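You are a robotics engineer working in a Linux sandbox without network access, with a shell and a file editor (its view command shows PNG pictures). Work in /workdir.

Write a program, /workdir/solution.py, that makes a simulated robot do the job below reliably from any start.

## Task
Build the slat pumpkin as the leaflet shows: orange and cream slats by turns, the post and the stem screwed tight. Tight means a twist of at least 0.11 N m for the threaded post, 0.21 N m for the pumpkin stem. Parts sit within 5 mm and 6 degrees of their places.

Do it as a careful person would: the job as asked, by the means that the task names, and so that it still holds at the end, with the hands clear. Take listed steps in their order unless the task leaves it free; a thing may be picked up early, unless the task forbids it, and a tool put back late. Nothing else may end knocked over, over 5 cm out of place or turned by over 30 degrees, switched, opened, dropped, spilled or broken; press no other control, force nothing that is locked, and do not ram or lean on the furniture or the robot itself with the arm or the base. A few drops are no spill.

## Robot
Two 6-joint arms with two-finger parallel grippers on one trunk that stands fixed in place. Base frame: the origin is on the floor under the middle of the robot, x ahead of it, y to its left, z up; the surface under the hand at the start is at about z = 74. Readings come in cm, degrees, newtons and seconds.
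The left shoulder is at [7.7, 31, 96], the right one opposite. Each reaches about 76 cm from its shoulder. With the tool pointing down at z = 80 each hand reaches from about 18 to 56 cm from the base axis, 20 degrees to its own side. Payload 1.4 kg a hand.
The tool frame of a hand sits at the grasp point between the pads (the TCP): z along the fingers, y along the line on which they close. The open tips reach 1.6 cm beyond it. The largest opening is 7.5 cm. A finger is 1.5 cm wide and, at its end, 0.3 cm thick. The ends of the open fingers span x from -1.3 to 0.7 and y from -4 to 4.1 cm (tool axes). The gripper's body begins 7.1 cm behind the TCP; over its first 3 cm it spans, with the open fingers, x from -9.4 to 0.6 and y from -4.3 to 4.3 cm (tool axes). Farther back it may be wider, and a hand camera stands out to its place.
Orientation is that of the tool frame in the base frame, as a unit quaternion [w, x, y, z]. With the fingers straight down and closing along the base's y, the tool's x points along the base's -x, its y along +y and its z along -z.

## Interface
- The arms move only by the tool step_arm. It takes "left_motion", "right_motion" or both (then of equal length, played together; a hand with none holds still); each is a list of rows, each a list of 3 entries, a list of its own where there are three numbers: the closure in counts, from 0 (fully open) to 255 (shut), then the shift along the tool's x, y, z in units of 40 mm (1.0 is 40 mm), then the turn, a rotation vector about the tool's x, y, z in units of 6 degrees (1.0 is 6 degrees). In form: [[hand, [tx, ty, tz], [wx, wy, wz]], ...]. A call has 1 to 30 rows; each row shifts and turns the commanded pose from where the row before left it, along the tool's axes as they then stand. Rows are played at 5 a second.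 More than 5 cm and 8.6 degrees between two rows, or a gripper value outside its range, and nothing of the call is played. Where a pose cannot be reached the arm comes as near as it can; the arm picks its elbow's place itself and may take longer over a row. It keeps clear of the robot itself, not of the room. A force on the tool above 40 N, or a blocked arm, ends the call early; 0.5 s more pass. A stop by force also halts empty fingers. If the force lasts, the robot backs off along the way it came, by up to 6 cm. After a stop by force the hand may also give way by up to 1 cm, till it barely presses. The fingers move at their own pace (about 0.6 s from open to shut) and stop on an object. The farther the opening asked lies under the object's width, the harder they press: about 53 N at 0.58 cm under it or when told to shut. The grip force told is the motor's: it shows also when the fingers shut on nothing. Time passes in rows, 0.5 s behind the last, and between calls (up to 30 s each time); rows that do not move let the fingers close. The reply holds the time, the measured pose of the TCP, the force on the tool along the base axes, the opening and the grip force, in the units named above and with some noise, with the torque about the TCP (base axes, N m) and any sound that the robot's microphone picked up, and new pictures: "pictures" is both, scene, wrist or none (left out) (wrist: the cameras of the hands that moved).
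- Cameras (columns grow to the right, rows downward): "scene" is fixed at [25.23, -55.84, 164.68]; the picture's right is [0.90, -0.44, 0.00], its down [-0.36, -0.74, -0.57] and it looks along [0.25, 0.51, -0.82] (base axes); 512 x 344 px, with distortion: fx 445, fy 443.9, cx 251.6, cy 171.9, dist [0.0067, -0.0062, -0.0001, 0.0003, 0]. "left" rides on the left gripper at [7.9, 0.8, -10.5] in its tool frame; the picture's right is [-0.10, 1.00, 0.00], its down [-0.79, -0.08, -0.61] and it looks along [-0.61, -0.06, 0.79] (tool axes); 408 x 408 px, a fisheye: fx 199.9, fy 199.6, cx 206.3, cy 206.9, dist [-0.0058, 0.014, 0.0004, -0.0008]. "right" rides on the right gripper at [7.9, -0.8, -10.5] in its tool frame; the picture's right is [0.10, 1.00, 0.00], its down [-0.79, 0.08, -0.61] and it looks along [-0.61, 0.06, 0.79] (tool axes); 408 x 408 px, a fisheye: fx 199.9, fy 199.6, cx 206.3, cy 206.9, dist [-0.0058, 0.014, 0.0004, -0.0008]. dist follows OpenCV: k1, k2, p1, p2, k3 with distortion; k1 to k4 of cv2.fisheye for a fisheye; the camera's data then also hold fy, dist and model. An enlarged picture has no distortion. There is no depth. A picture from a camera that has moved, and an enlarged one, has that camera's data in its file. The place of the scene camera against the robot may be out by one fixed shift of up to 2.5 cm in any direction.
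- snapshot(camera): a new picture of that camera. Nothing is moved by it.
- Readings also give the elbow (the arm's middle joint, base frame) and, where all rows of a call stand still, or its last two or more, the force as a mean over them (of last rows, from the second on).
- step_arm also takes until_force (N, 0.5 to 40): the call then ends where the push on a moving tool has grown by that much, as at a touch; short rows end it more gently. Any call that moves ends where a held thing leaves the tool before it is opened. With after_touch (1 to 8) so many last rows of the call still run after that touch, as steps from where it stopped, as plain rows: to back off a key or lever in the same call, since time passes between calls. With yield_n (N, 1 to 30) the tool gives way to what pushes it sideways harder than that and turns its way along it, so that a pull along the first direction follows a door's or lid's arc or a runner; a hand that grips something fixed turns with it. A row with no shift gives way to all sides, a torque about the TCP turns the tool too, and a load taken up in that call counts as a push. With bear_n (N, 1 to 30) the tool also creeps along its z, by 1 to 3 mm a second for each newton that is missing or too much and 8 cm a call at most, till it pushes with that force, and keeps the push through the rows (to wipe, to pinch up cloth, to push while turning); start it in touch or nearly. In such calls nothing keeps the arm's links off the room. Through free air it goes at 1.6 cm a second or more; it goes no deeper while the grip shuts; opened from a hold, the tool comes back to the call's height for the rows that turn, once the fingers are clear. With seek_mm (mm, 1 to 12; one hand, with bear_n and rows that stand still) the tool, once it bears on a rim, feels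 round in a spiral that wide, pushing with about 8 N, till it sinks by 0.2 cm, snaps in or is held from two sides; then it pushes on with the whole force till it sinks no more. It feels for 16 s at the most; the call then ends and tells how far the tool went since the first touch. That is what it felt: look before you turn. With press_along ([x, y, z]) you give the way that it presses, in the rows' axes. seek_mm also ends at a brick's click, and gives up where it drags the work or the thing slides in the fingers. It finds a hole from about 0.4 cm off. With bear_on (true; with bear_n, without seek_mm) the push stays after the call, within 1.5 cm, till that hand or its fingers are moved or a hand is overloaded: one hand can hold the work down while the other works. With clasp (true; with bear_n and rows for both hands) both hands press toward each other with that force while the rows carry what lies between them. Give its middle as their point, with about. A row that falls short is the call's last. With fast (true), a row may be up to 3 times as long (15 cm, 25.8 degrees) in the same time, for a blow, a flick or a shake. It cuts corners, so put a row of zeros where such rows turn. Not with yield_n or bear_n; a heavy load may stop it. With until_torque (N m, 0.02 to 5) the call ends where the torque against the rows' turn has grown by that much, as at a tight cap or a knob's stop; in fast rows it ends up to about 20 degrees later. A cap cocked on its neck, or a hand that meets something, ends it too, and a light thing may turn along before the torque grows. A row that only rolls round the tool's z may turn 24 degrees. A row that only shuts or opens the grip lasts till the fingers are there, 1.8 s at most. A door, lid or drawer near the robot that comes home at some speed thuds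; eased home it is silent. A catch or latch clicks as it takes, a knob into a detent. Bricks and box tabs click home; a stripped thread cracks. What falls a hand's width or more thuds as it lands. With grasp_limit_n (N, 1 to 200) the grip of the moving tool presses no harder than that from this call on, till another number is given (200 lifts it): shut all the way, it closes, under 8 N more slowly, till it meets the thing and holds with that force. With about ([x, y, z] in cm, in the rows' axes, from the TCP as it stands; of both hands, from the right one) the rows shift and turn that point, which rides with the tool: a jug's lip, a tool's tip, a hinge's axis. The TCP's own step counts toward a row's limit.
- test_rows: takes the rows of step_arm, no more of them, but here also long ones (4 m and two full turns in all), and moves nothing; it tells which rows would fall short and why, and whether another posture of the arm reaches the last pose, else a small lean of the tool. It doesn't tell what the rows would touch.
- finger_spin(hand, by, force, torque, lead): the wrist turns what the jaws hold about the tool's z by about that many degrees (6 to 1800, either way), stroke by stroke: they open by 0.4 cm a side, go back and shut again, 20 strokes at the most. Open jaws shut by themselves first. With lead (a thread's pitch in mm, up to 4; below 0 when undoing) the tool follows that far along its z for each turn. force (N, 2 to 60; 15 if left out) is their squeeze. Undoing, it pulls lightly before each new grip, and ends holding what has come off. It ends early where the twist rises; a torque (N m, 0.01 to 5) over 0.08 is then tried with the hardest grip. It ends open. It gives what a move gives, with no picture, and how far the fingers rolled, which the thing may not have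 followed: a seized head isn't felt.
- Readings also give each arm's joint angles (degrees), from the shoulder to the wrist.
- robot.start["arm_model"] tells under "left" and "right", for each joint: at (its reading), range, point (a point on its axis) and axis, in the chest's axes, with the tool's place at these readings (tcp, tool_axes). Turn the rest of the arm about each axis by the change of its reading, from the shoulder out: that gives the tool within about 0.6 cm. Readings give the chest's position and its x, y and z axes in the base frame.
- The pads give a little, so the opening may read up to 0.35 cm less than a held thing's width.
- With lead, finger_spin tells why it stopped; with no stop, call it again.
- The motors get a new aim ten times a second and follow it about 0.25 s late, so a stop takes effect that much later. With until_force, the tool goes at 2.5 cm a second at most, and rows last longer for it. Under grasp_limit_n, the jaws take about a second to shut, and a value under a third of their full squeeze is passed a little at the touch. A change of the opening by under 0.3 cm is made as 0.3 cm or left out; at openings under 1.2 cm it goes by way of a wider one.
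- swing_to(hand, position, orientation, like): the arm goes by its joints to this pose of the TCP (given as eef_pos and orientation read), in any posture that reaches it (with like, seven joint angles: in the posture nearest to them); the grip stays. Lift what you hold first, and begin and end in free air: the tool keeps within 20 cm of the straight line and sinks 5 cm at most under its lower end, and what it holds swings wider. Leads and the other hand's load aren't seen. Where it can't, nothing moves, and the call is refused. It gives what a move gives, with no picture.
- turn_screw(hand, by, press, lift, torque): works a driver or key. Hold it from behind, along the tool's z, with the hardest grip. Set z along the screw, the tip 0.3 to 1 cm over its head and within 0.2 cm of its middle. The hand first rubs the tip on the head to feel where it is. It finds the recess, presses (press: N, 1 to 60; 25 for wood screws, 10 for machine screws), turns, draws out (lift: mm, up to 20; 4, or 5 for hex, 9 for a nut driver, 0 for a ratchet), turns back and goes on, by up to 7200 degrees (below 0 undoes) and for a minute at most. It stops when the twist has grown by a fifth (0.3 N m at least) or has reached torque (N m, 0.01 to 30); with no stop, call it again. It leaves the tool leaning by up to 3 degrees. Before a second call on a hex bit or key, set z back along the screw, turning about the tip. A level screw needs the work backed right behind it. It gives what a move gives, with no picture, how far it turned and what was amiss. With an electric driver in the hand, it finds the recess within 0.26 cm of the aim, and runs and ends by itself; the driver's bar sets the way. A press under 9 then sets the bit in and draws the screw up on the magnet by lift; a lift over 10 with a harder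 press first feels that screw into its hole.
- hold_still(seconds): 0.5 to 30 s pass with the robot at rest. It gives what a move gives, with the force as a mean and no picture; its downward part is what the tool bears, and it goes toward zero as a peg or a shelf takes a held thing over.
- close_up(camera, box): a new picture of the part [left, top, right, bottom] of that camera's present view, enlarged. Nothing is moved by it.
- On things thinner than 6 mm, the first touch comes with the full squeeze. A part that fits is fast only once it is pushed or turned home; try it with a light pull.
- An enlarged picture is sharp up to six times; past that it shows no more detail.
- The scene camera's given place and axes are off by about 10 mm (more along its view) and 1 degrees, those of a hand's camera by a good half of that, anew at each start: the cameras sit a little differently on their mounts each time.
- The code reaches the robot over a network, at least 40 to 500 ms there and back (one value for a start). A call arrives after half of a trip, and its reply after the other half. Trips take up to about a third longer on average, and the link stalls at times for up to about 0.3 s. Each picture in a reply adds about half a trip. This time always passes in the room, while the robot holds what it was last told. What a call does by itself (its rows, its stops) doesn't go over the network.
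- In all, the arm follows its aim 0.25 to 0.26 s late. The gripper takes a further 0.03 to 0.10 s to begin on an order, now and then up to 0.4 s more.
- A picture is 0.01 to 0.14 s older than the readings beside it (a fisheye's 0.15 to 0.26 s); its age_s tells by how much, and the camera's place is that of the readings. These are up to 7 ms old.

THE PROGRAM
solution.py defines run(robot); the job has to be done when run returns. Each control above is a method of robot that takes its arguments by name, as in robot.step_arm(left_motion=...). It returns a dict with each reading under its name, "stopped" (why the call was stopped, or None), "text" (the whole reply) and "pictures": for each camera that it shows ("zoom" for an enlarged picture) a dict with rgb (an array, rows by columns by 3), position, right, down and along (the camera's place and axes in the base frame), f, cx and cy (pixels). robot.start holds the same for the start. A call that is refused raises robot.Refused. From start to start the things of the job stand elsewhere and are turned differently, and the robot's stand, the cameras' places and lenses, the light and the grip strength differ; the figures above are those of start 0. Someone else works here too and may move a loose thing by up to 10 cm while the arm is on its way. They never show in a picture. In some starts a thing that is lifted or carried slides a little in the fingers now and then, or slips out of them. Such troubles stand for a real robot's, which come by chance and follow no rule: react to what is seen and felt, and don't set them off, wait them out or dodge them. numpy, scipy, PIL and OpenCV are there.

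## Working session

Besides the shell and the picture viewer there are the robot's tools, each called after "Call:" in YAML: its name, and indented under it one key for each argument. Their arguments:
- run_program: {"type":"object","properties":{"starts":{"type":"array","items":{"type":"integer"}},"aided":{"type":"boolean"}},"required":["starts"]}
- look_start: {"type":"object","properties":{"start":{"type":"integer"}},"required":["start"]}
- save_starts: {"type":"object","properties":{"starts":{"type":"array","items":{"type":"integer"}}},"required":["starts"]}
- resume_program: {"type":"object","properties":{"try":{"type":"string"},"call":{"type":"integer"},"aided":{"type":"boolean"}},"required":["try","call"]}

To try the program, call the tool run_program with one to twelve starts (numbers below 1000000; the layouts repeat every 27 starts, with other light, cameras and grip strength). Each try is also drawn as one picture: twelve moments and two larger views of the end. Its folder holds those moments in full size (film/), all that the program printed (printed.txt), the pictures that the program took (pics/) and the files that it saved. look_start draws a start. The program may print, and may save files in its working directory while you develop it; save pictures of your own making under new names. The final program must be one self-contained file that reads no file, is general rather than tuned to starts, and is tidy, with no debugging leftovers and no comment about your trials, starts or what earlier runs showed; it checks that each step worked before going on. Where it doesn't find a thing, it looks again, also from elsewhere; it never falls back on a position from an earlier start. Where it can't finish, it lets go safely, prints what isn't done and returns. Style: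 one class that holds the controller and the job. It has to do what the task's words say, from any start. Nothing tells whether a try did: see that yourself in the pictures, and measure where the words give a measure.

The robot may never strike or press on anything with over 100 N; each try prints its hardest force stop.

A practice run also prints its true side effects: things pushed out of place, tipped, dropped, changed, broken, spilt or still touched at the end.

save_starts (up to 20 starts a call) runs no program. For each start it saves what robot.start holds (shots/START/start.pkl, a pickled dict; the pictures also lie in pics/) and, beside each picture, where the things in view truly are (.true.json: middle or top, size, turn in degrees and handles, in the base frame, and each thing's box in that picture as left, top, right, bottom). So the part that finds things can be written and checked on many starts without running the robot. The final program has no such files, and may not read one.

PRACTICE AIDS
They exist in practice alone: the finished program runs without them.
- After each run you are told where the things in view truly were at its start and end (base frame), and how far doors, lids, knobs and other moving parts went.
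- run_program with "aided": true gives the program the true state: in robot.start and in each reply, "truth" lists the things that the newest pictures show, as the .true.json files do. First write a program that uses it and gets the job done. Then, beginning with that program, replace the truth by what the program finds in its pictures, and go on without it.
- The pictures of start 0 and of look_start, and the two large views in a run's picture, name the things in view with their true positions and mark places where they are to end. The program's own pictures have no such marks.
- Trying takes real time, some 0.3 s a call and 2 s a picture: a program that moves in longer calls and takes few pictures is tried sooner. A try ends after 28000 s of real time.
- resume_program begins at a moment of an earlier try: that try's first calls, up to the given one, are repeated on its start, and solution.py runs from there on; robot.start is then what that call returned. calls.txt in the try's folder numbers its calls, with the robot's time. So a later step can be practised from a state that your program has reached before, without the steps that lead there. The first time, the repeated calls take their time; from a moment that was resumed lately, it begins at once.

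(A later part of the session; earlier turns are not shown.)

View /workdir/m1.png

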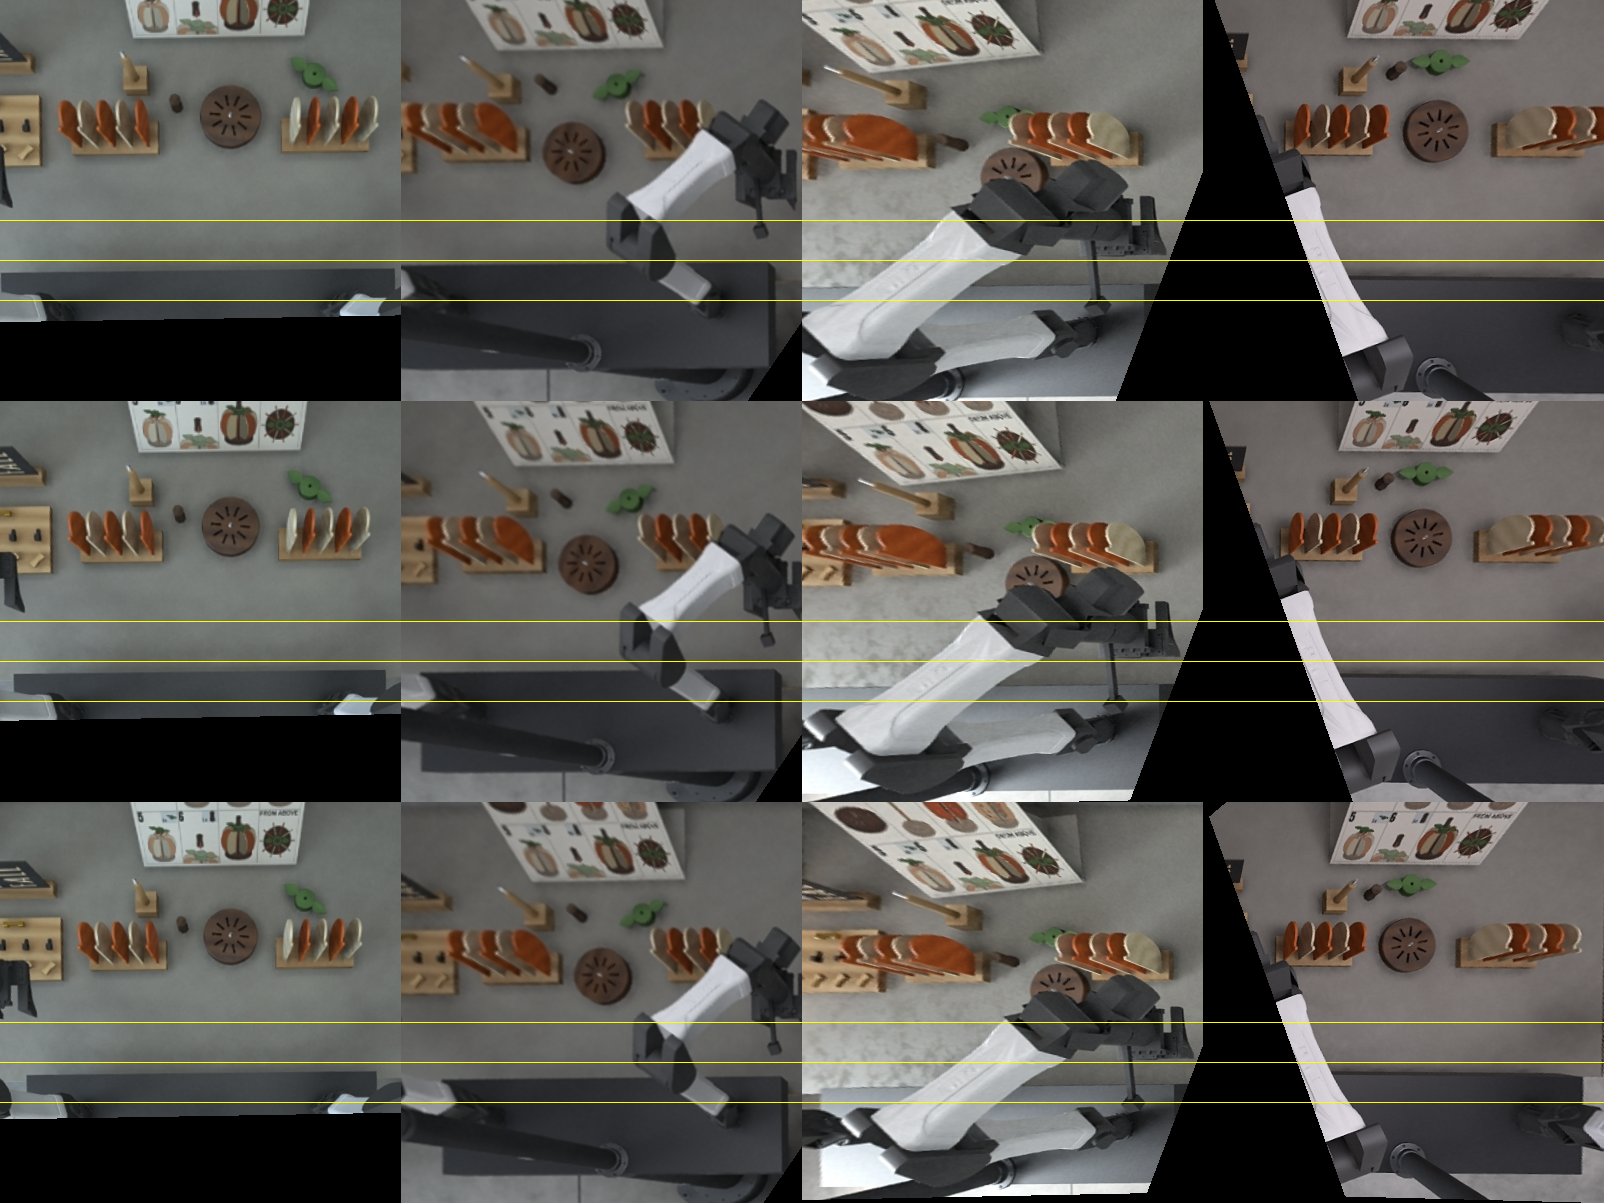

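```bash
cd /workdir/dev; df -h /workdir | tail -1; cat > a_head.py <<'E'
"""Builds the slat pumpkin: disc, post, five orange slats, five cream slats, leaf cap, stem.

Lengths are in cm and angles in degrees. Poses are 4 x 4 matrices in the base frame.
"""
from types import SimpleNamespace

import cv2
import numpy as np
from scipy.optimize import least_squares
from scipy.spatial.transform import Rotation

# The arms.
JOINTS = [0, 1, 3, 4, 5, 6]                                 # the real ones among the seven readings
FRICTION = np.array([0.27, 0.8, 0.65, 0.65, 0.66, 0.45])    # how far a moving joint trails its aim
SLACK = np.array([0.16, 0.07, 0.02, 0.02, 0.06, 0.05])      # how far a link trails its motor
FINGER_END = (0.68, 0.16, 1.58)                             # tool x, y beyond the pad, z
CAMERA_PLACE = (7.92, 0.75, -10.46)                         # on the left hand; the right is mirrored
UP = np.array([0.0, 0.0, 1.0])

# The kit.
TABLE = 74.0
DISC_TOP = 76.4
DISC_RADIUS = 7.4
SLOT_INNER, SLOT_OUTER, SLOT_WIDTH = 2.38, 5.02, 0.64
WORK_SPOT = np.array([30.0, 0.0, DISC_TOP])


class Trouble(Exception):
    """A step that could not be done."""


def turn(vector):
    """The rotation matrix of a rotation vector."""
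    return cv2.Rodrigues(np.radians(np.asarray(vector, float)))[0]


def turn_vector(rotation):
    return np.degrees(Rotation.from_matrix(rotation[:3, :3]).as_rotvec())


def frame(place=(0, 0, 0), rotation=None):
    pose = np.eye(4)
    pose[:3, 3] = place
    if rotation is not None:
        pose[:3, :3] = rotation
    return pose


def upright(place, yaw=0.0):
    return frame(place, turn([0, 0, yaw]))


def tool_pose(place, yaw, pitch):
    """Fingers down, leaning forward by pitch, with the camera looking along the heading yaw."""
    return frame(place, turn([0, 0, yaw]) @ turn([0, -pitch, 0]) @ np.diag([-1.0, 1.0, -1.0]))


def inverse(pose):
    return frame(-pose[:3, :3].T @ pose[:3, 3], pose[:3, :3].T)


def carry(pose, points):
    return np.asarray(points, float) @ pose[:3, :3].T + pose[:3, 3]


def shifted(pose, shift):
    return frame(pose[:3, 3] + shift, pose[:3, :3])


def turned(pose, vector, pivot):
    """The pose turned about a point; both are given in the base frame."""
    rotation = turn(vector)
    return frame(pivot + rotation @ (pose[:3, 3] - pivot), rotation @ pose[:3, :3])


def nudged(pose, step):
    """The pose after a small shift and turn along its own axes."""
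    return pose @ frame(step[:3], turn(step[3:]))


def gap(pose, goal):
    """The shift and the turn that lead from one pose to another, along the base axes."""
    return np.r_[goal[:3, 3] - pose[:3, 3], turn_vector(goal[:3, :3] @ pose[:3, :3].T)]


def heading(vector):
    return np.degrees(np.arctan2(vector[1], vector[0]))


def outward(yaw):
    return np.array([np.cos(np.radians(yaw)), np.sin(np.radians(yaw)), 0.0])


def wrap(angle, period=360.0):
    return (angle + period / 2) % period - period / 2


def length(vector):
    return float(np.linalg.norm(vector))


def circle(middle, radius, count=16):
    return np.asarray(middle, float) + radius * np.array([outward(a) for a in np.arange(count) * 360 / count])


def tool_at(arm, angles, jacobian=False):
    """Forward kinematics; on request also the tool's motion for a degree of each joint."""
    rotation, shift, axes, points = np.eye(3), np.zeros(3), [], []
    for axis, point, change in zip(arm.axes, arm.points, angles - arm.rest):
        axes.append(rotation @ axis)
        points.append(rotation @ point + shift)
        rotation = rotation @ turn(axis * change)
        shift = points[-1] - rotation @ point
    pose = frame(shift, rotation) @ arm.rest_pose
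    if not jacobian:
        return pose
    axes = np.array(axes)
    return pose, np.vstack([np.radians(np.cross(axes, pose[:3, 3] - np.array(points))).T, axes.T])


def angles_for(arm, goal, near):
    """Inverse kinematics; None where the pose is out of the arm's reach."""
    angles = np.array(near, float)
    for _ in range(40):
        pose, jacobian = tool_at(arm, angles, True)
        miss = gap(pose, goal)
        if np.abs(miss).max() < 1e-3:
            return angles
        step = np.linalg.solve(jacobian.T @ jacobian + 1e-4 * np.eye(6), jacobian.T @ miss)
        angles += step * min(1.0, 20 / np.abs(step).max())
        angles[2] = max(angles[2], 14.0)
    return None


def droop(arm, angles):
    """How far the hand's weight bends the two wrist joints past their motors."""
    pose, jacobian = tool_at(arm, angles, True)
    lever = pose[:3, :3] @ [-3.9, 0.0, -12.0]
    sinking = -(np.degrees(jacobian[2]) + np.cross(jacobian[3:].T, lever)[:, 2])
    torque = 0.12 * sinking
    return np.array([0, 0, 0, 0.43, 0, 0]) * torque + np.array([0, 0, 0, 0.25, 0.16, 0]) * np.tanh(torque / 0.1)


def make_view(picture, pose=None):
    """A picture with its lens and the pose of its camera."""
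    if pose is None:
        axes = np.array([picture['right'], picture['down'], picture['along']], float).T
        pose = frame(picture['position'], Rotation.from_matrix(axes).as_matrix())
    return SimpleNamespace(
        rgb=np.asarray(picture['rgb'], np.float32), pose=pose, model=picture.get('model'),
        focal=np.array([picture['f'], picture.get('fy', picture['f'])], float),
        centre=np.array([picture['cx'], picture['cy']], float),
        bend=np.array(picture.get('dist', [0, 0, 0, 0]), float))


def project(view, points):
    local = (np.asarray(points, float) - view.pose[:3, 3]) @ view.pose[:3, :3]
    k = view.bend
    if view.model == 'fisheye':
        aside = np.hypot(local[..., :1], local[..., 1:2]) + 1e-9
        angle = np.arctan2(aside, local[..., 2:])
        a = angle ** 2
        flat = local[..., :2] / aside * angle * (1 + a * (k[0] + a * (k[1] + a * (k[2] + a * k[3]))))
    else:
        flat = local[..., :2] / np.maximum(local[..., 2:], 1e-3)
        a = np.minimum((flat ** 2).sum(-1, keepdims=True), 2.0)
        flat = flat * (1 + a * (k[0] + a * k[1]))
    return flat * view.focal + view.centre


def in_picture(view, pixels, margin=2):
    height, width = view.rgb.shape[:2]
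    inside = ((pixels >= margin) & (pixels <= [width - 1 - margin, height - 1 - margin])).all(-1)
    if view.model == 'fisheye':
        inside &= np.linalg.norm(pixels - view.centre, axis=-1) < 1.08 * view.focal[0]
    return inside


def sample(image, pixels):
    flat = pixels.reshape(-1, 2).astype(np.float32)
    padded = np.vstack([flat, np.zeros((-len(flat) % 1024, 2), np.float32)]).reshape(-1, 1024, 2)
    values = cv2.remap(image, padded[..., 0], padded[..., 1], cv2.INTER_LINEAR, borderMode=cv2.BORDER_REPLICATE)
    return values.reshape((-1,) + image.shape[2:])[:len(flat)].reshape(pixels.shape[:-1] + image.shape[2:])


def level_grid(middle, half, step):
    """A square of points on a level plane, x along the rows and y along the columns."""
    marks = np.arange(-round(half / step), round(half / step) + 1) * step
    x, y = np.meshgrid(marks, marks, indexing='ij')
    return np.asarray(middle, float) + np.stack([x, y, 0 * x], -1)


def slot_pattern(yaw, step, scale):
    grid = level_grid([0, 0, 0], 6.0, step) / scale
    radius = np.hypot(grid[..., 0], grid[..., 1])
    off = np.radians(wrap(np.degrees(np.arctan2(grid[..., 1], grid[..., 0])) - yaw, 36))
    along, across = radius * np.cos(off), np.abs(radius * np.sin(off))
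    slots = (along > SLOT_INNER) & (along < SLOT_OUTER) & (across < SLOT_WIDTH / 2 + 0.03)
    slots = cv2.GaussianBlur(slots.astype(np.float32), (0, 0), 0.12 / step)
    face = (radius > 1.2) & (radius < 5.9)
    return ((slots - slots[face].mean()) * face).astype(np.float32)


def find_slots(view, middle, half, step=0.12):
    """Searches a level square for the disc's ten dark slots. Gives a score and the disc's pose."""
    grid = level_grid(middle, half + 6.0, step)
    pixels = project(view, grid)
    grey = sample(view.rgb.mean(-1), pixels)
    kernel = cv2.getStructuringElement(cv2.MORPH_ELLIPSE, (int(1.4 / step) | 1,) * 2)
    dark = np.clip(1 - (grey + 3) / (cv2.morphologyEx(grey, cv2.MORPH_CLOSE, kernel) + 3), 0, 0.6)
    dark = (dark * in_picture(view, pixels)).astype(np.float32)
    best, eye = (-1.0, None), view.pose[:3, 3]
    for scale in (0.93, 1.0, 1.07):
        for yaw in np.arange(0.0, 36.0, 3.0):
            pattern = slot_pattern(yaw, step, scale)
            match = cv2.matchTemplate(dark, pattern, cv2.TM_CCORR) / np.maximum(pattern, 0).sum()
            row, column = np.unravel_index(match.argmax(), match.shape)
            if match[row, column] > best[0]:
                place = grid[row + len(pattern) // 2, column + len(pattern) // 2]
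                best = float(match[row, column]), upright(eye + (place - eye) / scale, yaw)
    return best


def slot_edges(slots):
    """Points on the rims of these slots, each with the way out of the slot and the way along the rim."""
    points, normals = [], []
    for slot in slots:
        rotation = turn([0, 0, 36 * slot])
        for along in np.linspace(SLOT_INNER + 0.25, SLOT_OUTER - 0.25, 7):
            for side in (1, -1):
                points.append(rotation @ [along, side * SLOT_WIDTH / 2, 0])
                normals.append(rotation @ [0, side, 0])
        for across in (-0.13, 0.0, 0.13):
            for along, side in ((SLOT_INNER, -1), (SLOT_OUTER, 1)):
                points.append(rotation @ [along, across, 0])
                normals.append(rotation @ [side, 0, 0])
    return np.array(points), np.array(normals), np.cross(normals, UP)


def trace_edges(view, image, points, normals, tangents, reach):
    """Finds the nearest step in the image beside each point of an outline.

    A grey image has to grow brighter along the normal; in a colour image any step counts.
    Gives the pixels found, the outline's normals in the picture and the steps' heights.
    """
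    pixels = project(view, points)
    along = project(view, points + 0.01 * tangents) - pixels
    along /= np.linalg.norm(along, axis=1, keepdims=True) + 1e-12
    across = np.c_[-along[:, 1], along[:, 0]]
    across *= np.where(((project(view, points + 0.01 * normals) - pixels) * across).sum(1) < 0, -1, 1)[:, None]
    marks = np.arange(-reach - 1, reach + 1.01, 0.5)
    spots = (pixels[:, None, None] + marks[None, :, None, None] * across[:, None, None]
             + np.array([-1.0, 0.0, 1.0])[None, None, :, None] * along[:, None, None])
    profile = sample(image, spots).mean(2)
    steps = profile[:, 2:] - profile[:, :-2]
    if steps.ndim == 3:
        steps = np.linalg.norm(steps, axis=2)
    marks = marks[1:-1]
    peak = np.clip((steps * np.exp(-0.5 * (marks / (1.2 * reach)) ** 2)).argmax(1), 1, len(marks) - 2)
    before, height, after = (steps[np.arange(len(peak)), peak + k] for k in (-1, 0, 1))
    offset = marks[peak] + 0.5 * np.clip(0.5 * (before - after) / np.minimum(before - 2 * height + after, -1e-6), -1, 1)
    return pixels + offset[:, None] * across, across, np.maximum(height, 0) * in_picture(view, pixels, 4)


def fit_outline(view, image, outline, guess, spread, reaches):
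    """Fits a thing's pose to the edges in a picture.

    outline(pose) gives points, normals and tangents in the thing's frame. spread tells how far
    the pose may be from the guess, as a shift along and a turn about the thing's own axes.
    Gives the pose, the share of points that lie on an edge and the pose's information matrix.
    """
    spread = np.asarray(spread, float)
    change, share, information = np.zeros(6), 0.0, np.zeros((6, 6))
    for reach in reaches:
        pose = nudged(guess, change)
        points, normals, tangents = outline(pose)
        if len(points) < 6:
            return pose, 0.0, information
        placed = carry(pose, points)
        scale = view.focal[0] / np.median(np.linalg.norm(placed - view.pose[:3, 3], axis=1))
        reach = max(2, round(reach * scale))
        found, across, height = trace_edges(
            view, image, placed, normals @ pose[:3, :3].T, tangents @ pose[:3, :3].T, reach)
        seen = in_picture(view, found, 4)
        if seen.sum() < 6:
            return pose, 0.0, information
        trust = np.clip(height / (np.percentile(height[seen], 60) + 1e-6), 0, 1) ** 2

        def misses(step):
            return ((project(view, carry(nudged(guess, step), points)) - found) * across).sum(1)

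        for _ in range(4):
            miss = misses(change)
            jacobian = np.array([(misses(change + 1e-3 * e) - miss) / 1e-3 for e in np.eye(6)]).T
            weight = trust / (1 + (miss / max(0.5, reach / 4)) ** 2)
            information = jacobian.T @ (jacobian * weight[:, None])
            change = change - np.linalg.solve(information + np.diag(spread ** -2),
                                              jacobian.T @ (weight * miss) + change / spread ** 2)
        share = float(((np.abs(misses(change)) < 1.0) & (trust > 0.05))[seen].mean() * min(1, 2 * seen.mean()))
    return nudged(guess, change), share, information


def finger_ends(view):
    """The pixels of the two open fingers' ends in an enlarged picture, or None."""
    grey = cv2.GaussianBlur(view.rgb.mean(-1), (0, 0), 0.8)[:200]
    grey = cv2.resize(grey, None, fx=4, fy=4, interpolation=cv2.INTER_CUBIC)
    ends = []
    for start in (0, grey.shape[1] // 2):
        half = grey[:, start:start + grey.shape[1] // 2]
        finger, ground = np.percentile(half[-80:], 5), np.median(half[:half.shape[0] // 2])
        if ground < 1.25 * finger:
            return None
        _, labels, stats, _ = cv2.connectedComponentsWithStats((half < (finger + ground) / 2).astype(np.uint8))
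        rows, columns = np.nonzero(labels == 1 + stats[1:, cv2.CC_STAT_AREA].argmax())
        end = rows < rows.min() + 12
        if rows.min() == 0 or np.ptp(columns[end]) > 80:
            return None
        ends.append([(start + columns[end].mean() + 0.5) / 4 - 0.5, (rows.min() + 0.5) / 4 - 0.5])
    return np.array(ends)
E
cat > b_core.py <<'E'


class PumpkinBuilder:
    """The controller of both arms, and the job."""

    def __init__(self, robot):
        self.robot = robot
        self.reading = robot.start
        self.left, self.right = self.make_arm('left', 1), self.make_arm('right', -1)
        self.disc = None        # the disc's pose, at the middle of its top
        self.disc_stays = []    # x, y and yaw of each place where the disc has been seen at rest
        self.sightings = []

    # ---- The arms ----

    def make_arm(self, name, side):
        start = self.robot.start
        model, chest = start['arm_model'][name], np.array(start['chest position'], float)
        axes = np.array(model['axis'], float)[JOINTS]
        rest_pose = frame(chest + model['tcp'], Rotation.from_matrix(np.array(model['tool_axes']).T).as_matrix())
        lens = make_view(start['pictures'][name])
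        mount = frame(np.array(CAMERA_PLACE) * [1, side, 1], rest_pose[:3, :3].T @ lens.pose[:3, :3])
        arm = SimpleNamespace(
            name=name, side=side, rest=np.array(model['at'], float)[JOINTS], rest_pose=rest_pose,
            axes=axes / np.linalg.norm(axes, axis=1, keepdims=True), points=chest + np.array(model['point'])[JOINTS],
            limits=np.array(model['range'], float)[JOINTS].T, lens=lens, drawn_mount=mount, mount=mount,
            offsets=np.zeros(6), errors=np.zeros(12), finger_sights=[], way=np.zeros(6), closure=0)
        arm.motors = arm.rest.copy()
        arm.aim = arm.rest.copy()
        return arm

    def call(self, control, **arguments):
        reply = getattr(self.robot, control)(**arguments)
        if 'left_eef_pos' in reply:
            self.reading = reply
            for arm in (self.left, self.right):
                arm.motors = self.read_motors(arm)
        return reply

    def read_motors(self, arm):
        """The motor angles, refined by the finer reading of the tool's pose."""
        angles = np.array(self.reading[arm.name + '_joint angles'], float)[JOINTS]
        w, x, y, z = self.reading[arm.name + '_orientation']
        read = frame(self.reading[arm.name + '_eef_pos'], Rotation.from_quat([x, y, z, w]).as_matrix())
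        pose, jacobian = tool_at(arm, angles, True)
        weights = np.array([1, 1, 1, 0.2, 0.2, 0.2]) / 0.015
        system = np.vstack([jacobian * weights[:, None], np.eye(6) / 0.04])
        return angles + np.linalg.lstsq(system, np.r_[gap(pose, read) * weights, np.zeros(6)], rcond=None)[0]

    def width(self, arm):
        return self.reading[arm.name + '_width']

    def bent(self, arm):
        """The links' angles but for the joints' constant offsets."""
        return arm.motors + droop(arm, arm.motors) - SLACK * arm.way

    def hand(self, arm):
        """Where the tool truly is."""
        return tool_at(arm, self.bent(arm) + arm.offsets)

    def motors_for(self, arm, pose, margin=1.5):
        """The motor angles that truly bring the tool to this pose, or None."""
        swing = heading(pose[:3, 3] - arm.points[0])
        roll = wrap(heading(pose[:3, :3] @ [-1, 0, 1]) - swing)
        links = angles_for(arm, pose, [-arm.side * swing, 25, 85, 55, 90, arm.side * roll])
        if links is None:
            return None
        motors = links - droop(arm, links) - arm.offsets
        inside = (motors > arm.limits[0] + margin).all() and (motors < arm.limits[1] - margin).all()
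        return motors if inside and motors[2] > 18 else None

    def within_reach(self, arm, pose, pivot=None, margin=3.0):
        """The pose itself or, leaning away from the shoulder about the pivot, the nearest one in reach."""
        pivot = pose[:3, 3] if pivot is None else pivot
        axis = np.cross(outward(heading(pose[:3, 3] - arm.points[0])), UP)
        for lean in range(0, 61):
            leaning = turned(pose, axis * lean, pivot)
            if self.motors_for(arm, leaning, margin) is not None:
                return leaning
        raise Trouble(f'the {arm.name} arm does not reach {np.round(pose[:3, 3], 1)}')

    def play(self, arm, aims, rest=0, **options):
        """Sends the arm's aim through these motor angles, a row for each."""
        poses = [tool_at(arm, aim) for aim in [arm.aim] + list(aims)]
        rows = []
        for here, there in zip(poses, poses[1:]):
            step = inverse(here) @ there
            rows.append([arm.closure, (step[:3, 3] / 4).tolist(), (turn_vector(step) / 6).tolist()])
        rows += [[arm.closure, [0, 0, 0], [0, 0, 0]]] * rest
        for first in range(0, len(rows), 30):
            before = arm.motors
            reply = self.call('step_arm', **{arm.name + '_motion': rows[first:first + 30]}, **options)
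            if reply['stopped'] or 'out of reach' in reply['text'] or 'bear_n' in options:
                moved = np.abs(arm.motors - before) > 0.15
                arm.way = np.where(moved, np.sign(arm.motors - before), arm.way)
                arm.aim = arm.motors.copy()
                return reply
        if len(aims):
            arm.aim = np.array(aims[-1])
        return reply

    def follow(self, arm, goals, pace=2.5, rest=1, **options):
        """Leads the motors through these angles, aiming ahead of each by its friction."""
        aims, here, last_aim = [], arm.motors, arm.aim
        for goal in goals:
            change = gap(tool_at(arm, here), tool_at(arm, goal))
            count = int(np.ceil(max(length(change[:3]) / pace, length(change[3:]) / 6.0,
                                    np.abs(goal - here).max() / 7.0, 1e-3)))
            moving = np.abs(goal - here) > 0.04
            arm.way = np.where(moving, np.sign(goal - here), arm.way)
            for k in range(1, count + 1):
                aim = here + (goal - here) * k / count + arm.way * FRICTION
                change = gap(tool_at(arm, last_aim), tool_at(arm, aim))
                parts = int(np.ceil(max(length(change[:3]) / 4.5, length(change[3:]) / 8.0, 1e-3)))
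                aims += [last_aim + (aim - last_aim) * n / parts for n in range(1, parts + 1)]
                last_aim = aim
            here = goal
        return self.play(arm, aims, rest, **options)

    def need_motors(self, arm, pose):
        motors = self.motors_for(arm, pose)
        if motors is None:
            raise Trouble(f'the {arm.name} arm does not reach {np.round(pose[:3, 3], 1)}')
        return motors

    def swing(self, arm, *poses, **options):
        """Goes through these poses by the joints."""
        return self.follow(arm, [self.need_motors(arm, pose) for pose in poses], **options)

    def glide(self, arm, *poses, pace=1.5, start=None, **options):
        """Goes through these poses on straight lines."""
        here, path = self.hand(arm) if start is None else start, []
        for pose in poses:
            change = gap(here, pose)
            count = int(np.ceil(max(length(change[:3]) / pace, length(change[3:]) / 5.5, 1e-3)))
            for k in range(1, count + 1):
                part = change * k / count
                path.append(frame(here[:3, 3] + part[:3], turn(part[3:]) @ here[:3, :3]))
            here = pose
        return self.swing(arm, *path, pace=1.2 * pace, **options)

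    def settle(self, arm, pose, point=(0, 0, 0), tolerance=0.08, tries=8):
        """Creeps the joints till this point of the tool is where the pose puts it. Gives what is left."""
        goal = self.need_motors(arm, pose)
        for attempt in range(tries + 1):
            hand = self.hand(arm)
            miss = carry(pose, point) - carry(hand, point)
            left = max(length(miss * [1, 1, 0.5]), length(gap(hand, pose)[3:]) / 8)
            if left < tolerance or attempt == tries:
                return left
            wanted = goal + SLACK * arm.way - arm.motors
            wanted[np.abs(wanted) < 0.05 + SLACK * (np.sign(wanted) != arm.way)] = 0
            way = np.where(wanted == 0, arm.way, np.sign(wanted))
            onward = arm.aim + 0.8 * wanted + 0.04 * np.sign(wanted)
            back = arm.motors + wanted + 0.6 * way * FRICTION
            arm.way, aim = way, np.where(way == arm.way, onward, back)
            self.play(arm, [np.clip(aim, arm.motors - 3, arm.motors + 3)], rest=1)

    def set_fingers(self, arm, width, force=200):
        """Opens to this width, or shuts (0) with this force."""
        arm.closure = int(round(np.clip(255 * (1 - width / 7.5), 0, 255)))
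        self.play(arm, [], rest=1, grasp_limit_n=force)
        self.play(arm, [], rest=2)
        return self.width(arm)

    # ---- The cameras and their calibration ----

    def camera(self, arm):
        return self.hand(arm) @ arm.mount

    def snapshot(self, arm):
        return make_view(self.call('snapshot', camera=arm.name)['pictures'][arm.name], self.camera(arm))

    def close_up(self, arm, points, border=10):
        """An enlarged picture, from this hand, of the part that shows these points."""
        arm.lens.pose = self.camera(arm)
        pixels = project(arm.lens, points)
        size = np.array(arm.lens.rgb.shape[1::-1])
        low = np.clip(pixels.min(0) - border, 0, size - 40)
        high = np.clip(pixels.max(0) + border, low + 40, size)
        reply = self.call('close_up', camera=arm.name, box=[int(v) for v in (*low, *high)])
        return make_view(reply['pictures']['zoom'], self.camera(arm))

    def sight_fingers(self, arm):
        """Notes where the open fingers' ends show in the hand's camera."""
        view = make_view(self.call('close_up', camera=arm.name, box=[136, 160, 276, 300])['pictures']['zoom'])
        ends = finger_ends(view)
        if ends is None:
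            return False
        flat = (ends - view.centre) / view.focal
        sight = self.width(arm), flat
        if np.abs(self.finger_misses(arm.drawn_mount, *sight)).max() > 1.8:
            return False
        arm.finger_sights.append(sight)
        return True

    @staticmethod
    def finger_misses(mount, width, flat):
        x, beyond, z = FINGER_END
        local = carry(inverse(mount), [[x, side * (width / 2 + beyond), z] for side in (-1, 1)])
        return ((local[:, :2] / local[:, 2:] - flat) * local[:, 2:]).ravel()

    def sight_disc(self, arm, doubt=2.5, slots=range(10)):
        """Measures the disc's pose by its slots, as this hand's camera sees it. None if it is not there."""
        middle = self.disc[:3, 3]
        view = self.close_up(arm, circle(middle, 5.5 + doubt), 4)
        score, pose = find_slots(view, middle, doubt + 1.0)
        if score < 0.2:
            return None
        edges = slot_edges(slots)
        image = cv2.GaussianBlur(view.rgb.mean(-1), (0, 0), 0.7)
        pose, share, information = fit_outline(view, image, lambda _: edges, pose, [3, 3, 3, 8, 8, 8],
                                               (0.45, 0.3, 0.2, 0.12, 0.12))
        if share < 0.6:
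            return None
        doubts = 0.4 * np.sqrt(np.diag(np.linalg.inv(information + 1e-3 * np.eye(6))))
        self.sightings.append(SimpleNamespace(
            arm=arm, angles=self.bent(arm), seen=inverse(view.pose) @ pose, stay=len(self.disc_stays) - 1,
            noise=np.hypot(doubts, [0.05, 0.05, 0.08, 0.13, 0.13, 0.08])))
        return pose

    def disc_moved(self, pose):
        """Begins a new stay of the disc, at about this pose."""
        self.disc = pose
        self.disc_stays.append(np.r_[pose[:2, 3], heading(pose[:3, 0])])

    def calibrate(self):
        """Fits joint offsets, camera mounts and the disc's places to all that has been sighted."""
        arms = (self.left, self.right)
        usual = np.tile([1.0, 1.5, 1.5, 2.5, 1.5, 2.5, 0.5, 0.5, 0.7, 0.7, 0.7, 0.7], 2)
        stays = np.array(self.disc_stays).reshape(-1, 3)
        for index, stay in enumerate(stays):
            for sighting in [s for s in self.sightings if s.stay == index][-1:]:
                seen = tool_at(sighting.arm, sighting.angles + sighting.arm.offsets) @ sighting.arm.mount @ sighting.seen
                stay[2] += wrap(heading(seen[:3, 0]) - stay[2], 36)

        def misses(values):
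            parts = [values[:24] / usual, (values[24:] - stays.ravel()) / 30]
            for arm, errors in zip(arms, values[:24].reshape(2, 12)):
                mount = nudged(arm.drawn_mount, errors[6:])
                parts += [self.finger_misses(mount, *sight) / 0.015 for sight in arm.finger_sights]
                for sighting in self.sightings:
                    if sighting.arm is arm:
                        x, y, yaw = values[24 + 3 * sighting.stay:][:3]
                        seen = tool_at(arm, sighting.angles + errors[:6]) @ mount @ sighting.seen
                        parts.append(np.r_[seen[:3, 3] - [x, y, DISC_TOP], np.degrees(seen[:2, 2]),
                                           wrap(heading(seen[:3, 0]) - yaw, 36)] / sighting.noise)
            return np.concatenate(parts)

        values = np.r_[self.left.errors, self.right.errors, stays.ravel()]
        weights = np.ones(len(misses(values)))
        for _ in range(2):
            values = least_squares(lambda v: misses(v) * weights, values, method='lm', max_nfev=6 * len(values)).x
            weights = (1 + (misses(values) / 3) ** 2) ** -0.5
        for arm, errors in zip(arms, values[:24].reshape(2, 12)):
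            arm.errors, arm.offsets, arm.mount = errors, errors[:6], nudged(arm.drawn_mount, errors[6:])
        self.disc_stays = list(values[24:].reshape(-1, 3))
        if self.disc_stays:
            x, y, yaw = self.disc_stays[-1]
            self.disc = upright([x, y, DISC_TOP], yaw)
        return misses(values)

    # ---- Places for the hands ----

    def park_pose(self, arm):
        return tool_pose([27, 33 * arm.side, 99], 0, 15)

    def viewing_pose(self, arm, place, yaw, pitch, height, dip=22.0):
        """A pose at this height from which the camera sees the place clear of the fingers."""
        pose = tool_pose([0, 0, height], yaw, pitch)
        eye = carry(pose, CAMERA_PLACE)
        slope = np.tan(np.radians(pitch + 37.6 - dip))
        spot = eye + (eye[2] - place[2]) * slope * outward(yaw)
        return shifted(pose, (place - spot) * [1, 1, 0])

    def facing(self, arm, place):
        return heading(place - arm.points[0])
E
cat > z_dev.py <<'E'


import sys, pickle, os, traceback, time
np.set_printoptions(precision=2, suppress=True, linewidth=170)
class Dev(PumpkinBuilder):
    def __init__(self, robot, state=None):
        self.log=[]; self.truth={}; self.out=open('out.txt','w',buffering=1); self.ncall=0
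        if state:
            self.__dict__.update(pickle.load(open(state,'rb'))); self.robot=robot
        else: super().__init__(robot)
        self.note_truth(robot.start)
    def say(self,*a): print('[%d %.0f]'%(self.ncall,self.reading['time']),*a,file=self.out)
    def note_truth(self,r):
        if r.get('truth'):
            self.things=r['truth']
            for t in r['truth']: self.truth[t['name']]=t
    def call(self, control, **kw):
        r=super().call(control,**kw); self.ncall+=1; self.note_truth(r)
        e={k:v for k,v in r.items() if k!='pictures'}
        pics={c:dict(p,rgb=cv2.imencode('.png',p['rgb'])[1].tobytes()) for c,p in (r.get('pictures') or {}).items()}
        self.log.append(dict(n=self.ncall,control=control,kw=kw,reply=e,pics=pics,disc=self.disc,
            arms={a.name:dict(motors=a.motors.copy(),aim=a.aim.copy(),way=a.way.copy(),hand=self.hand(a),camera=self.camera(a),mount=a.mount) for a in (self.left,self.right)}))
        for l in r['text'].split('\n'):
            k=l.split(':')[0]
            if not (k=='time' or k.startswith(('left_','right_','chest')) or 'joints allow' in l or 'cx and cy of its own' in l or l.startswith('truth') or not l.strip()): self.say('   >',l[:300])
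        return r
    def show(self,arm,tag=''):
        H=self.hand(arm); r=self.reading; n=arm.name
        self.say(tag,n,'p',H[:3,3],'q-aim',arm.motors-arm.aim,'F',r[n+'_force'],'M',r[n+'_moment'],'w',r[n+'_width'],r[n+'_finger_force'])
    def tell(self,*names,cam='scene'):
        self.call('snapshot',camera=cam)
        for t in self.things:
            if any(n in t['name'] for n in names): self.say('   T',t['name'],t['centre'],t['yaw'],t['tilt'],t['foot_top_z'],{k:v for k,v in t.items() if k not in('name','centre','yaw','tilt','foot_top_z','size','box')})
    def checkpoint(self,tag):
        d={k:v for k,v in self.__dict__.items() if k not in('robot','log','out')}
        d['reading']={k:v for k,v in self.reading.items() if k!='pictures'}
        pickle.dump(d,open(f'state_{tag}.pkl','wb')); self.say('CHECKPOINT',tag,'call',self.ncall)
    def finish(self): pickle.dump(self.log,open('log.pkl','wb'))
def devrun(robot,f,state=None):
    d=Dev(robot,state)
    try: f(d)
    except Exception: d.say(traceback.format_exc()); print('EXC',traceback.format_exc()[-300:])
    finally: d.finish()
E
cat > e4.py <<'E'
def prepare(d):
    t=d.truth['slotted disc']; c=np.array(t['centre']); c[2]=DISC_TOP
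    for arm in (d.left,d.right):
        d.swing(arm,d.park_pose(arm),tool_pose([27,25*arm.side,88],-30*arm.side,0),rest=2); d.say('fingers',d.sight_fingers(arm)); d.swing(arm,d.park_pose(arm))
    d.calibrate(); d.disc_moved(upright(c+[1,1,0],0))
    arm=d.left if c[1]>0 else d.right
    yaw=d.facing(arm,c)
    for pitch,z in ((25,97),(25,90)):
        d.swing(arm,d.within_reach(arm,d.viewing_pose(arm,c,yaw,pitch,z)),rest=2); d.say(d.sight_disc(arm,3.5) is not None); d.calibrate(); d.say(d.disc[:3,3],arm.errors)
    d.set_fingers(arm,3.0)
    pitch=30
    g=tool_pose([0,0,0],yaw,pitch); g=shifted(g,d.disc[:3,3]+[0,0,0.2]+0.25*outward(yaw)-carry(g,[0.68,0,1.58]))
    d.glide(arm,shifted(g,[0,0,5]),shifted(g,[0,0,2])); d.say('settle',d.settle(arm,shifted(g,[0,0,2])))
    d.close_up(arm,circle(d.disc[:3,3],3))
    d.glide(arm,g,pace=0.5); d.show(arm); d.say('settle',d.settle(arm,g,tolerance=0.12)); d.show(arm)
    d.set_fingers(arm,0); d.show(arm); d.close_up(arm,circle(d.disc[:3,3],3))
    held=inverse(d.hand(arm))@d.disc
    dy=wrap(18-heading(d.disc[:3,0]),36)
    goal=upright(WORK_SPOT,heading(d.disc[:3,0])+dy)
    d.glide(arm,shifted(d.hand(arm),[-6,0,0]),goal@inverse(held),pace=1.0); d.show(arm); d.say('settle',d.settle(arm,goal@inverse(held),tolerance=0.2))
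    d.set_fingers(arm,3.0); d.glide(arm,shifted(d.hand(arm),[0,0,10])); d.set_fingers(arm,7.5); d.tell('disc')
    d.disc_moved(goal)
    for a in (arm,d.left if arm is d.right else d.right):
        f=d.facing(a,WORK_SPOT)
        for dyaw,pitch,z in ((0,30,88),(-50,10,90),(-100,12,93),(-45,20,97),(10,5,87),(60,15,89),(100,12,92)):
            d.swing(a,d.within_reach(a,d.viewing_pose(a,WORK_SPOT,f+dyaw*a.side,pitch,z)),rest=2); d.say(d.sight_disc(a,3.0) is not None)
        d.swing(a,d.park_pose(a))
    t0=time.time(); m=d.calibrate(); d.say('cal',time.time()-t0,np.std(m),np.abs(m).max(),d.disc[:3,3],heading(d.disc[:3,0]),'\n',d.left.errors,'\n',d.right.errors); d.tell('disc')
    d.checkpoint('cal')
def job(d):
    prepare(d)
    arm=d.left; S=sorted([t for t in d.things if 'slat' in t['name'] and t['centre'][1]>0],key=lambda t:t['centre'][1]); y=d.truth['threaded post']['centre'][1]-2.7
    g=tool_pose([49.5,y,86.0],0,12)
    d.set_fingers(arm,2.4)
    d.swing(arm,shifted(g,[-3,0,7])); d.glide(arm,shifted(g,[0,0,5])); d.say('settle',d.settle(arm,shifted(g,[0,0,5]))); d.close_up(arm,[[46,y-3,76],[54,y+3,89],[46,y+3,76]])
    d.glide(arm,g,pace=1); d.say('settle',d.settle(arm,g)); d.set_fingers(arm,0); d.show(arm)
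    d.glide(arm,shifted(g,[0,0,3]),pace=0.6); d.show(arm); d.glide(arm,shifted(g,[-10,0,5])); 
    d.swing(arm,tool_pose([36,8,92],0,12),rest=2); H=d.hand(arm); d.tell('orange')
    box=H[:3,3]+np.array([[-4,0,3],[6,0,3],[-4,0,-12.5],[6,0,-12.5]])
    d.close_up(arm,box,15)
    o=d.right
    d.swing(o,tool_pose([33,-8,90],80,35),rest=2); d.close_up(o,box,8); d.close_up(o,H[:3,3]+np.array([[-3,0,-9],[3,0,-9],[-3,0,-12.5],[3,0,-12.5]]),4)
    d.swing(o,d.viewing_pose(o,H[:3,3]-[0,0,10],50,35,87),rest=2); d.close_up(o,H[:3,3]+np.array([[-3,0,-9],[3,0,-9],[-3,0,-12.5],[3,0,-12.5]]),4)
    d.swing(o,d.park_pose(o)); d.checkpoint('slat')
def run(robot): devrun(robot,job)
E
cat > mk.sh <<'E'
#!/bin/bash
cd /workdir/dev; cat [a-y]_*.py z_dev.py "$@" > ../solution.py; cat [a-y]_*.py > sol.py; python3 -m py_compile ../solution.py
E
./mk.sh e4.py; python3 - <<'E'
import sys; sys.path.insert(0,'/workdir/dev')
from sol import *
import pickle
class R: start=pickle.load(open('/workdir/shots/0/start.pkl','rb'))
b=PumpkinBuilder(R)
for a in (b.left,b.right):
    print(a.rest, b.read_motors(a)-a.rest)
    for yaw in (-110,-60,0,60,110):
        print(yaw,b.motors_for(a,tool_pose([40,30*a.side,88],yaw,10)), droop(a,b.motors_for(a,tool_pose([40,30*a.side,88],yaw,10))).round(2))
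E
```

```text
/dev/vda        252G  1.6G   80G   2% /
[-30.95   5.67 103.04  72.    90.79 -30.69] [-0.01489417  0.02614105 -0.02893163  0.00970352 -0.01106778  0.01430777]
-110 [   2.30770679   18.12219891  105.46155349   59.63808466   80.42244804
 -107.95378771] [-0.    0.    0.   -0.17  0.06 -0.  ]
-60 [  2.05109826  18.39136305 105.14990413  50.8711709   81.48660354
 -57.55888211] [0.   0.   0.   0.25 0.05 0.  ]
0 [-9.42310022e-03  1.86605761e+01  1.04979682e+02  4.60316162e+01
  8.99980000e+01 -1.49325472e-02] [-0.    0.    0.    0.33 -0.   -0.  ]
60 [ -2.06936743  18.38983505 105.15359049  50.86390738  98.51169485
  57.528944  ] [-0.    0.    0.    0.25 -0.05 -0.  ]
110 [ -2.32478647  18.12024273 105.46577189  59.63004318  99.57986096
 107.92488021] [-0.    0.    0.   -0.17 -0.06  0.  ]
[-35.85   5.91 102.52  71.71  89.85 -35.51] [ 1.48266890e-02  2.96602979e-05 -1.05239064e-02 -7.25878583e-03
 -3.01926751e-02  7.56051340e-03]
-110 [ -2.32235934  18.1212357  105.4759402   59.62594215  99.57929977
 107.92907746] [-0.    0.    0.   -0.17 -0.05  0.  ]
-60 [ -2.05990283  18.40349476 105.1478797   50.86616647  98.51364358
  57.54039861] [ 0.    0.    0.    0.24 -0.05 -0.  ]
0 [1.30902006e-02 1.86761749e+01 1.04974329e+02 4.60292440e+01
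 9.00058537e+01 9.30555536e-03] [-0.    0.    0.    0.33  0.    0.  ]
60 [  2.08118324  18.39299357 105.16569069  50.8544748   81.49490014
 -57.52613362] [-0.    0.    0.    0.25  0.05  0.  ]
110 [   2.33415513   18.10930965  105.49593785   59.61381522   80.42551447
 -107.92428557] [-0.    0.    0.   -0.16  0.06 -0.  ]
```

Call:
run_program:
  starts: [26]
  aided: true

```text
start 26: the program ran to its end; ended at 139 s after 102 calls; force stops 0; side effects: none; picture: runs/007_start26/film.png
truly, at the start (base frame, cm): slotted disc middle [45.8, 3.0, 75.8], turned -136.0 degrees; orange pumpkin slat middle [50.5, 38.7, 81.7], turned 0.0 degrees; cream pumpkin slat middle [50.5, 34.6, 81.7], turned 0.0 degrees; orange pumpkin slat middle [50.5, -16.4, 81.7], turned 0.0 degrees; cream pumpkin slat middle [50.5, 26.4, 81.7], turned 0.0 degrees; orange pumpkin slat middle [50.5, 30.5, 81.7], turned 0.0 degrees; cream pumpkin slat middle [50.5, -12.3, 81.7], turned 0.0 degrees; orange pumpkin slat middle [50.5, 22.3, 81.7], turned 0.0 degrees; cream pumpkin slat middle [50.5, -28.7, 81.7], turned 0.0 degrees; orange pumpkin slat middle [50.5, -24.6, 81.7], turned 0.0 degrees; cream pumpkin slat middle [50.5, -20.5, 81.7], turned 0.0 degrees; leaf cap middle [65.9, -1.7, 75.1], turned 93.0 degrees; threaded post middle [62.5, 25.0, 82.2], turned -90.0 degrees; pumpkin stem middle [62.9, 14.9, 76.4], turned -73.0 degrees; cone pick middle [22.5, -61.5, 78.1], turned -90.0 degrees; rose pick middle [30.8, -61.4, 77.0], turned -90.0 degrees
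truly, at the end (base frame, cm): slotted disc middle [30.8, 0.8, 75.8], turned -125.0 degrees; orange pumpkin slat middle [50.5, 38.7, 81.7], turned 0.0 degrees; cream pumpkin slat middle [50.5, 34.6, 81.7], turned 0.0 degrees; orange pumpkin slat middle [50.5, -16.4, 81.7], turned 0.0 degrees; cream pumpkin slat middle [50.5, 26.4, 81.7], turned 0.0 degrees; orange pumpkin slat middle [50.5, 30.5, 81.7], turned 0.0 degrees; cream pumpkin slat middle [50.5, -12.3, 81.7], turned 0.0 degrees; orange pumpkin slat middle [50.5, 22.3, 81.7], turned -1.0 degrees; cream pumpkin slat middle [50.5, -28.7, 81.7], turned 0.0 degrees; orange pumpkin slat middle [50.5, -24.6, 81.7], turned 0.0 degrees; cream pumpkin slat middle [50.5, -20.5, 81.7], turned 0.0 degrees; leaf cap middle [65.9, -1.7, 75.1], turned 93.0 degrees; threaded post middle [62.5, 25.0, 82.2], turned -90.0 degrees; pumpkin stem middle [62.9, 14.9, 76.4], turned -73.0 degrees; cone pick middle [22.5, -61.5, 78.1], turned -90.0 degrees; rose pick middle [30.8, -61.4, 77.0], turned -90.0 degrees
```

```bash
cd /workdir; cat $(ls -d runs/*/ | tail -1)out.txt | cut -c1-260
```

```text
[2 3] fingers True
[5 9] fingers True
[8 14] True
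[8 14] [46.19  2.8  76.4 ] [-0.   -0.01 -0.05 -1.11 -0.04  0.07 -0.39 -0.82 -0.    0.19 -0.18 -0.19]
[10 16] True
[10 16] [46.26  2.68 76.4 ] [-0.    0.18 -0.22 -1.19 -0.12 -0.26 -0.38 -0.8  -0.    0.26 -0.22 -0.2 ]
[21 30] settle 0.14116102266942185
[23 32]  left p [46.23  2.79 78.35] q-aim [ 0.05 -1.15  0.11  0.1  -0.58  0.18] F [0.7, -0.3, 1.3] M [0.0, 0.09, 0.02] w 3.04 0.1
[25 34] settle 0.07080510038527389
[25 34]  left p [46.26  2.7  78.23] q-aim [ 0.13 -1.19  0.78 -0.46 -0.5  -0.33] F [-2.9, 3.2, 0.6] M [-0.04, -0.01, -0.04] w 3.04 0.0
[27 36]  left p [46.37  2.7  78.22] q-aim [ 0.04 -0.89  0.18  0.05 -0.58 -0.43] F [-3.6, 2.2, 2.1] M [-0.08, -0.08, -0.03] w 0.67 52.9
[29 40]    > left hand out of reach, approached as far as the arm can: row 17 (row 17: the arm would meet the robot's body; short by 0.6 cm and 1.0 degrees)
[29 40]  left p [31.27  0.46 78.29] q-aim [0. 0. 0. 0. 0. 0.] F [2.6, 0.8, -1.1] M [-0.16, -0.05, -0.02] w 0.67 52.9
[30 41]    > left hand out of reach, approached as far as the arm can: row 1 (row 1: the arm would meet the robot's body; short by 1.3 cm and 2.0 degrees)
[31 42]    > left hand out of reach, approached as far as the arm can: row 1 (row 1: the arm would meet the robot's body; short by 1.1 cm and 1.0 degrees)
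[32 42]    > left hand out of reach, approached as far as the arm can: row 1 (row 1: the arm would meet the robot's body; short by 0.8 cm and 1.0 degrees)
[33 43]    > left hand out of reach, approached as far as the arm can: row 1 (row 1: the arm would meet the robot's body; short by 1.0 cm and 1.0 degrees)
[34 44]    > left hand out of reach, approached as far as the arm can: row 1 (row 1: the arm would meet the robot's body; short by 1.0 cm and 1.0 degrees)
[35 45]    > left hand out of reach, approached as far as the arm can: row 1 (row 1: the arm would meet the robot's body; short by 1.0 cm and 1.0 degrees)
[36 46]    > left hand out of reach, approached as far as the arm can: row 1 (row 1: the arm would meet the robot's body; short by 1.0 cm and 1.0 degrees)
[37 46]    > left hand out of reach, approached as far as the arm can: row 1 (row 1: the arm would meet the robot's body; short by 1.0 cm and 1.0 degrees)
[37 46] settle 1.1587562623081942
[43 53]    > taken
[43 53]    T slotted disc [30.8, 0.8, 75.8] -125.0 0 [74.0, 77.6] {}
[45 55] True
[47 58] True
[49 61] True
[51 64] True
[53 68] True
[55 71] True
[57 73] True
[60 81] False
[62 84] True
[64 87] True
[66 91] False
[68 94] True
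[70 97] True
[72 100] True
[73 104] cal 0.32798290252685547 0.9776422389585693 3.75898080619705 [33.24  2.1  76.4 ] 22.14216651932331 
 [-3.76  0.84 -1.07 -0.38  0.28  0.37 -0.44 -0.91  0.02 -0.19  0.03 -0.18] 
 [ 1.43  0.52 -1.8  -6.61 -2.05 -2.06 -0.34 -0.25  1.7  -0.8   0.21  0.6 ]
[74 104]    > taken
[74 104]    T slotted disc [30.8, 0.8, 75.8] -125.0 0 [74.0, 77.6] {}
[74 104] CHECKPOINT cal call 74
[79 112] settle 0.06393377889316208
[89 122] settle 0.3084511175224649
[91 124]  left p [49.21 22.43 86.08] q-aim [ 0.34  1.    0.55  0.57 -0.43 -0.03] F [-0.5, -0.1, -1.7] M [-0.07, -0.04, 0.05] w 0.0 41.0
[92 126]  left p [49.09 22.32 88.7 ] q-aim [-0.05  1.6  -0.17  1.01  0.57 -0.41] F [0.3, 0.5, -0.8] M [0.01, -0.05, -0.07] w 0.0 41.2
[95 130]    > taken
[95 130]    T orange pumpkin slat [50.5, 38.7, 81.7] 0.0 0 [74.7, 88.8] {}
[95 130]    T orange pumpkin slat [50.5, -16.4, 81.7] 0.0 0 [74.7, 88.8] {}
[95 130]    T orange pumpkin slat [50.5, 30.5, 81.7] 0.0 0 [74.7, 88.8] {}
[95 130]    T orange pumpkin slat [50.5, 22.3, 81.7] -1.0 0 [74.7, 88.8] {}
[95 130]    T orange pumpkin slat [50.5, -24.6, 81.7] 0.0 0 [74.7, 88.8] {}
[100 136]    > right hand out of reach, approached as far as the arm can: row 3 (row 3: the arm would meet the other arm; short by 0.5 cm and 1.0 degrees)
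[102 139] CHECKPOINT slat call 102
```

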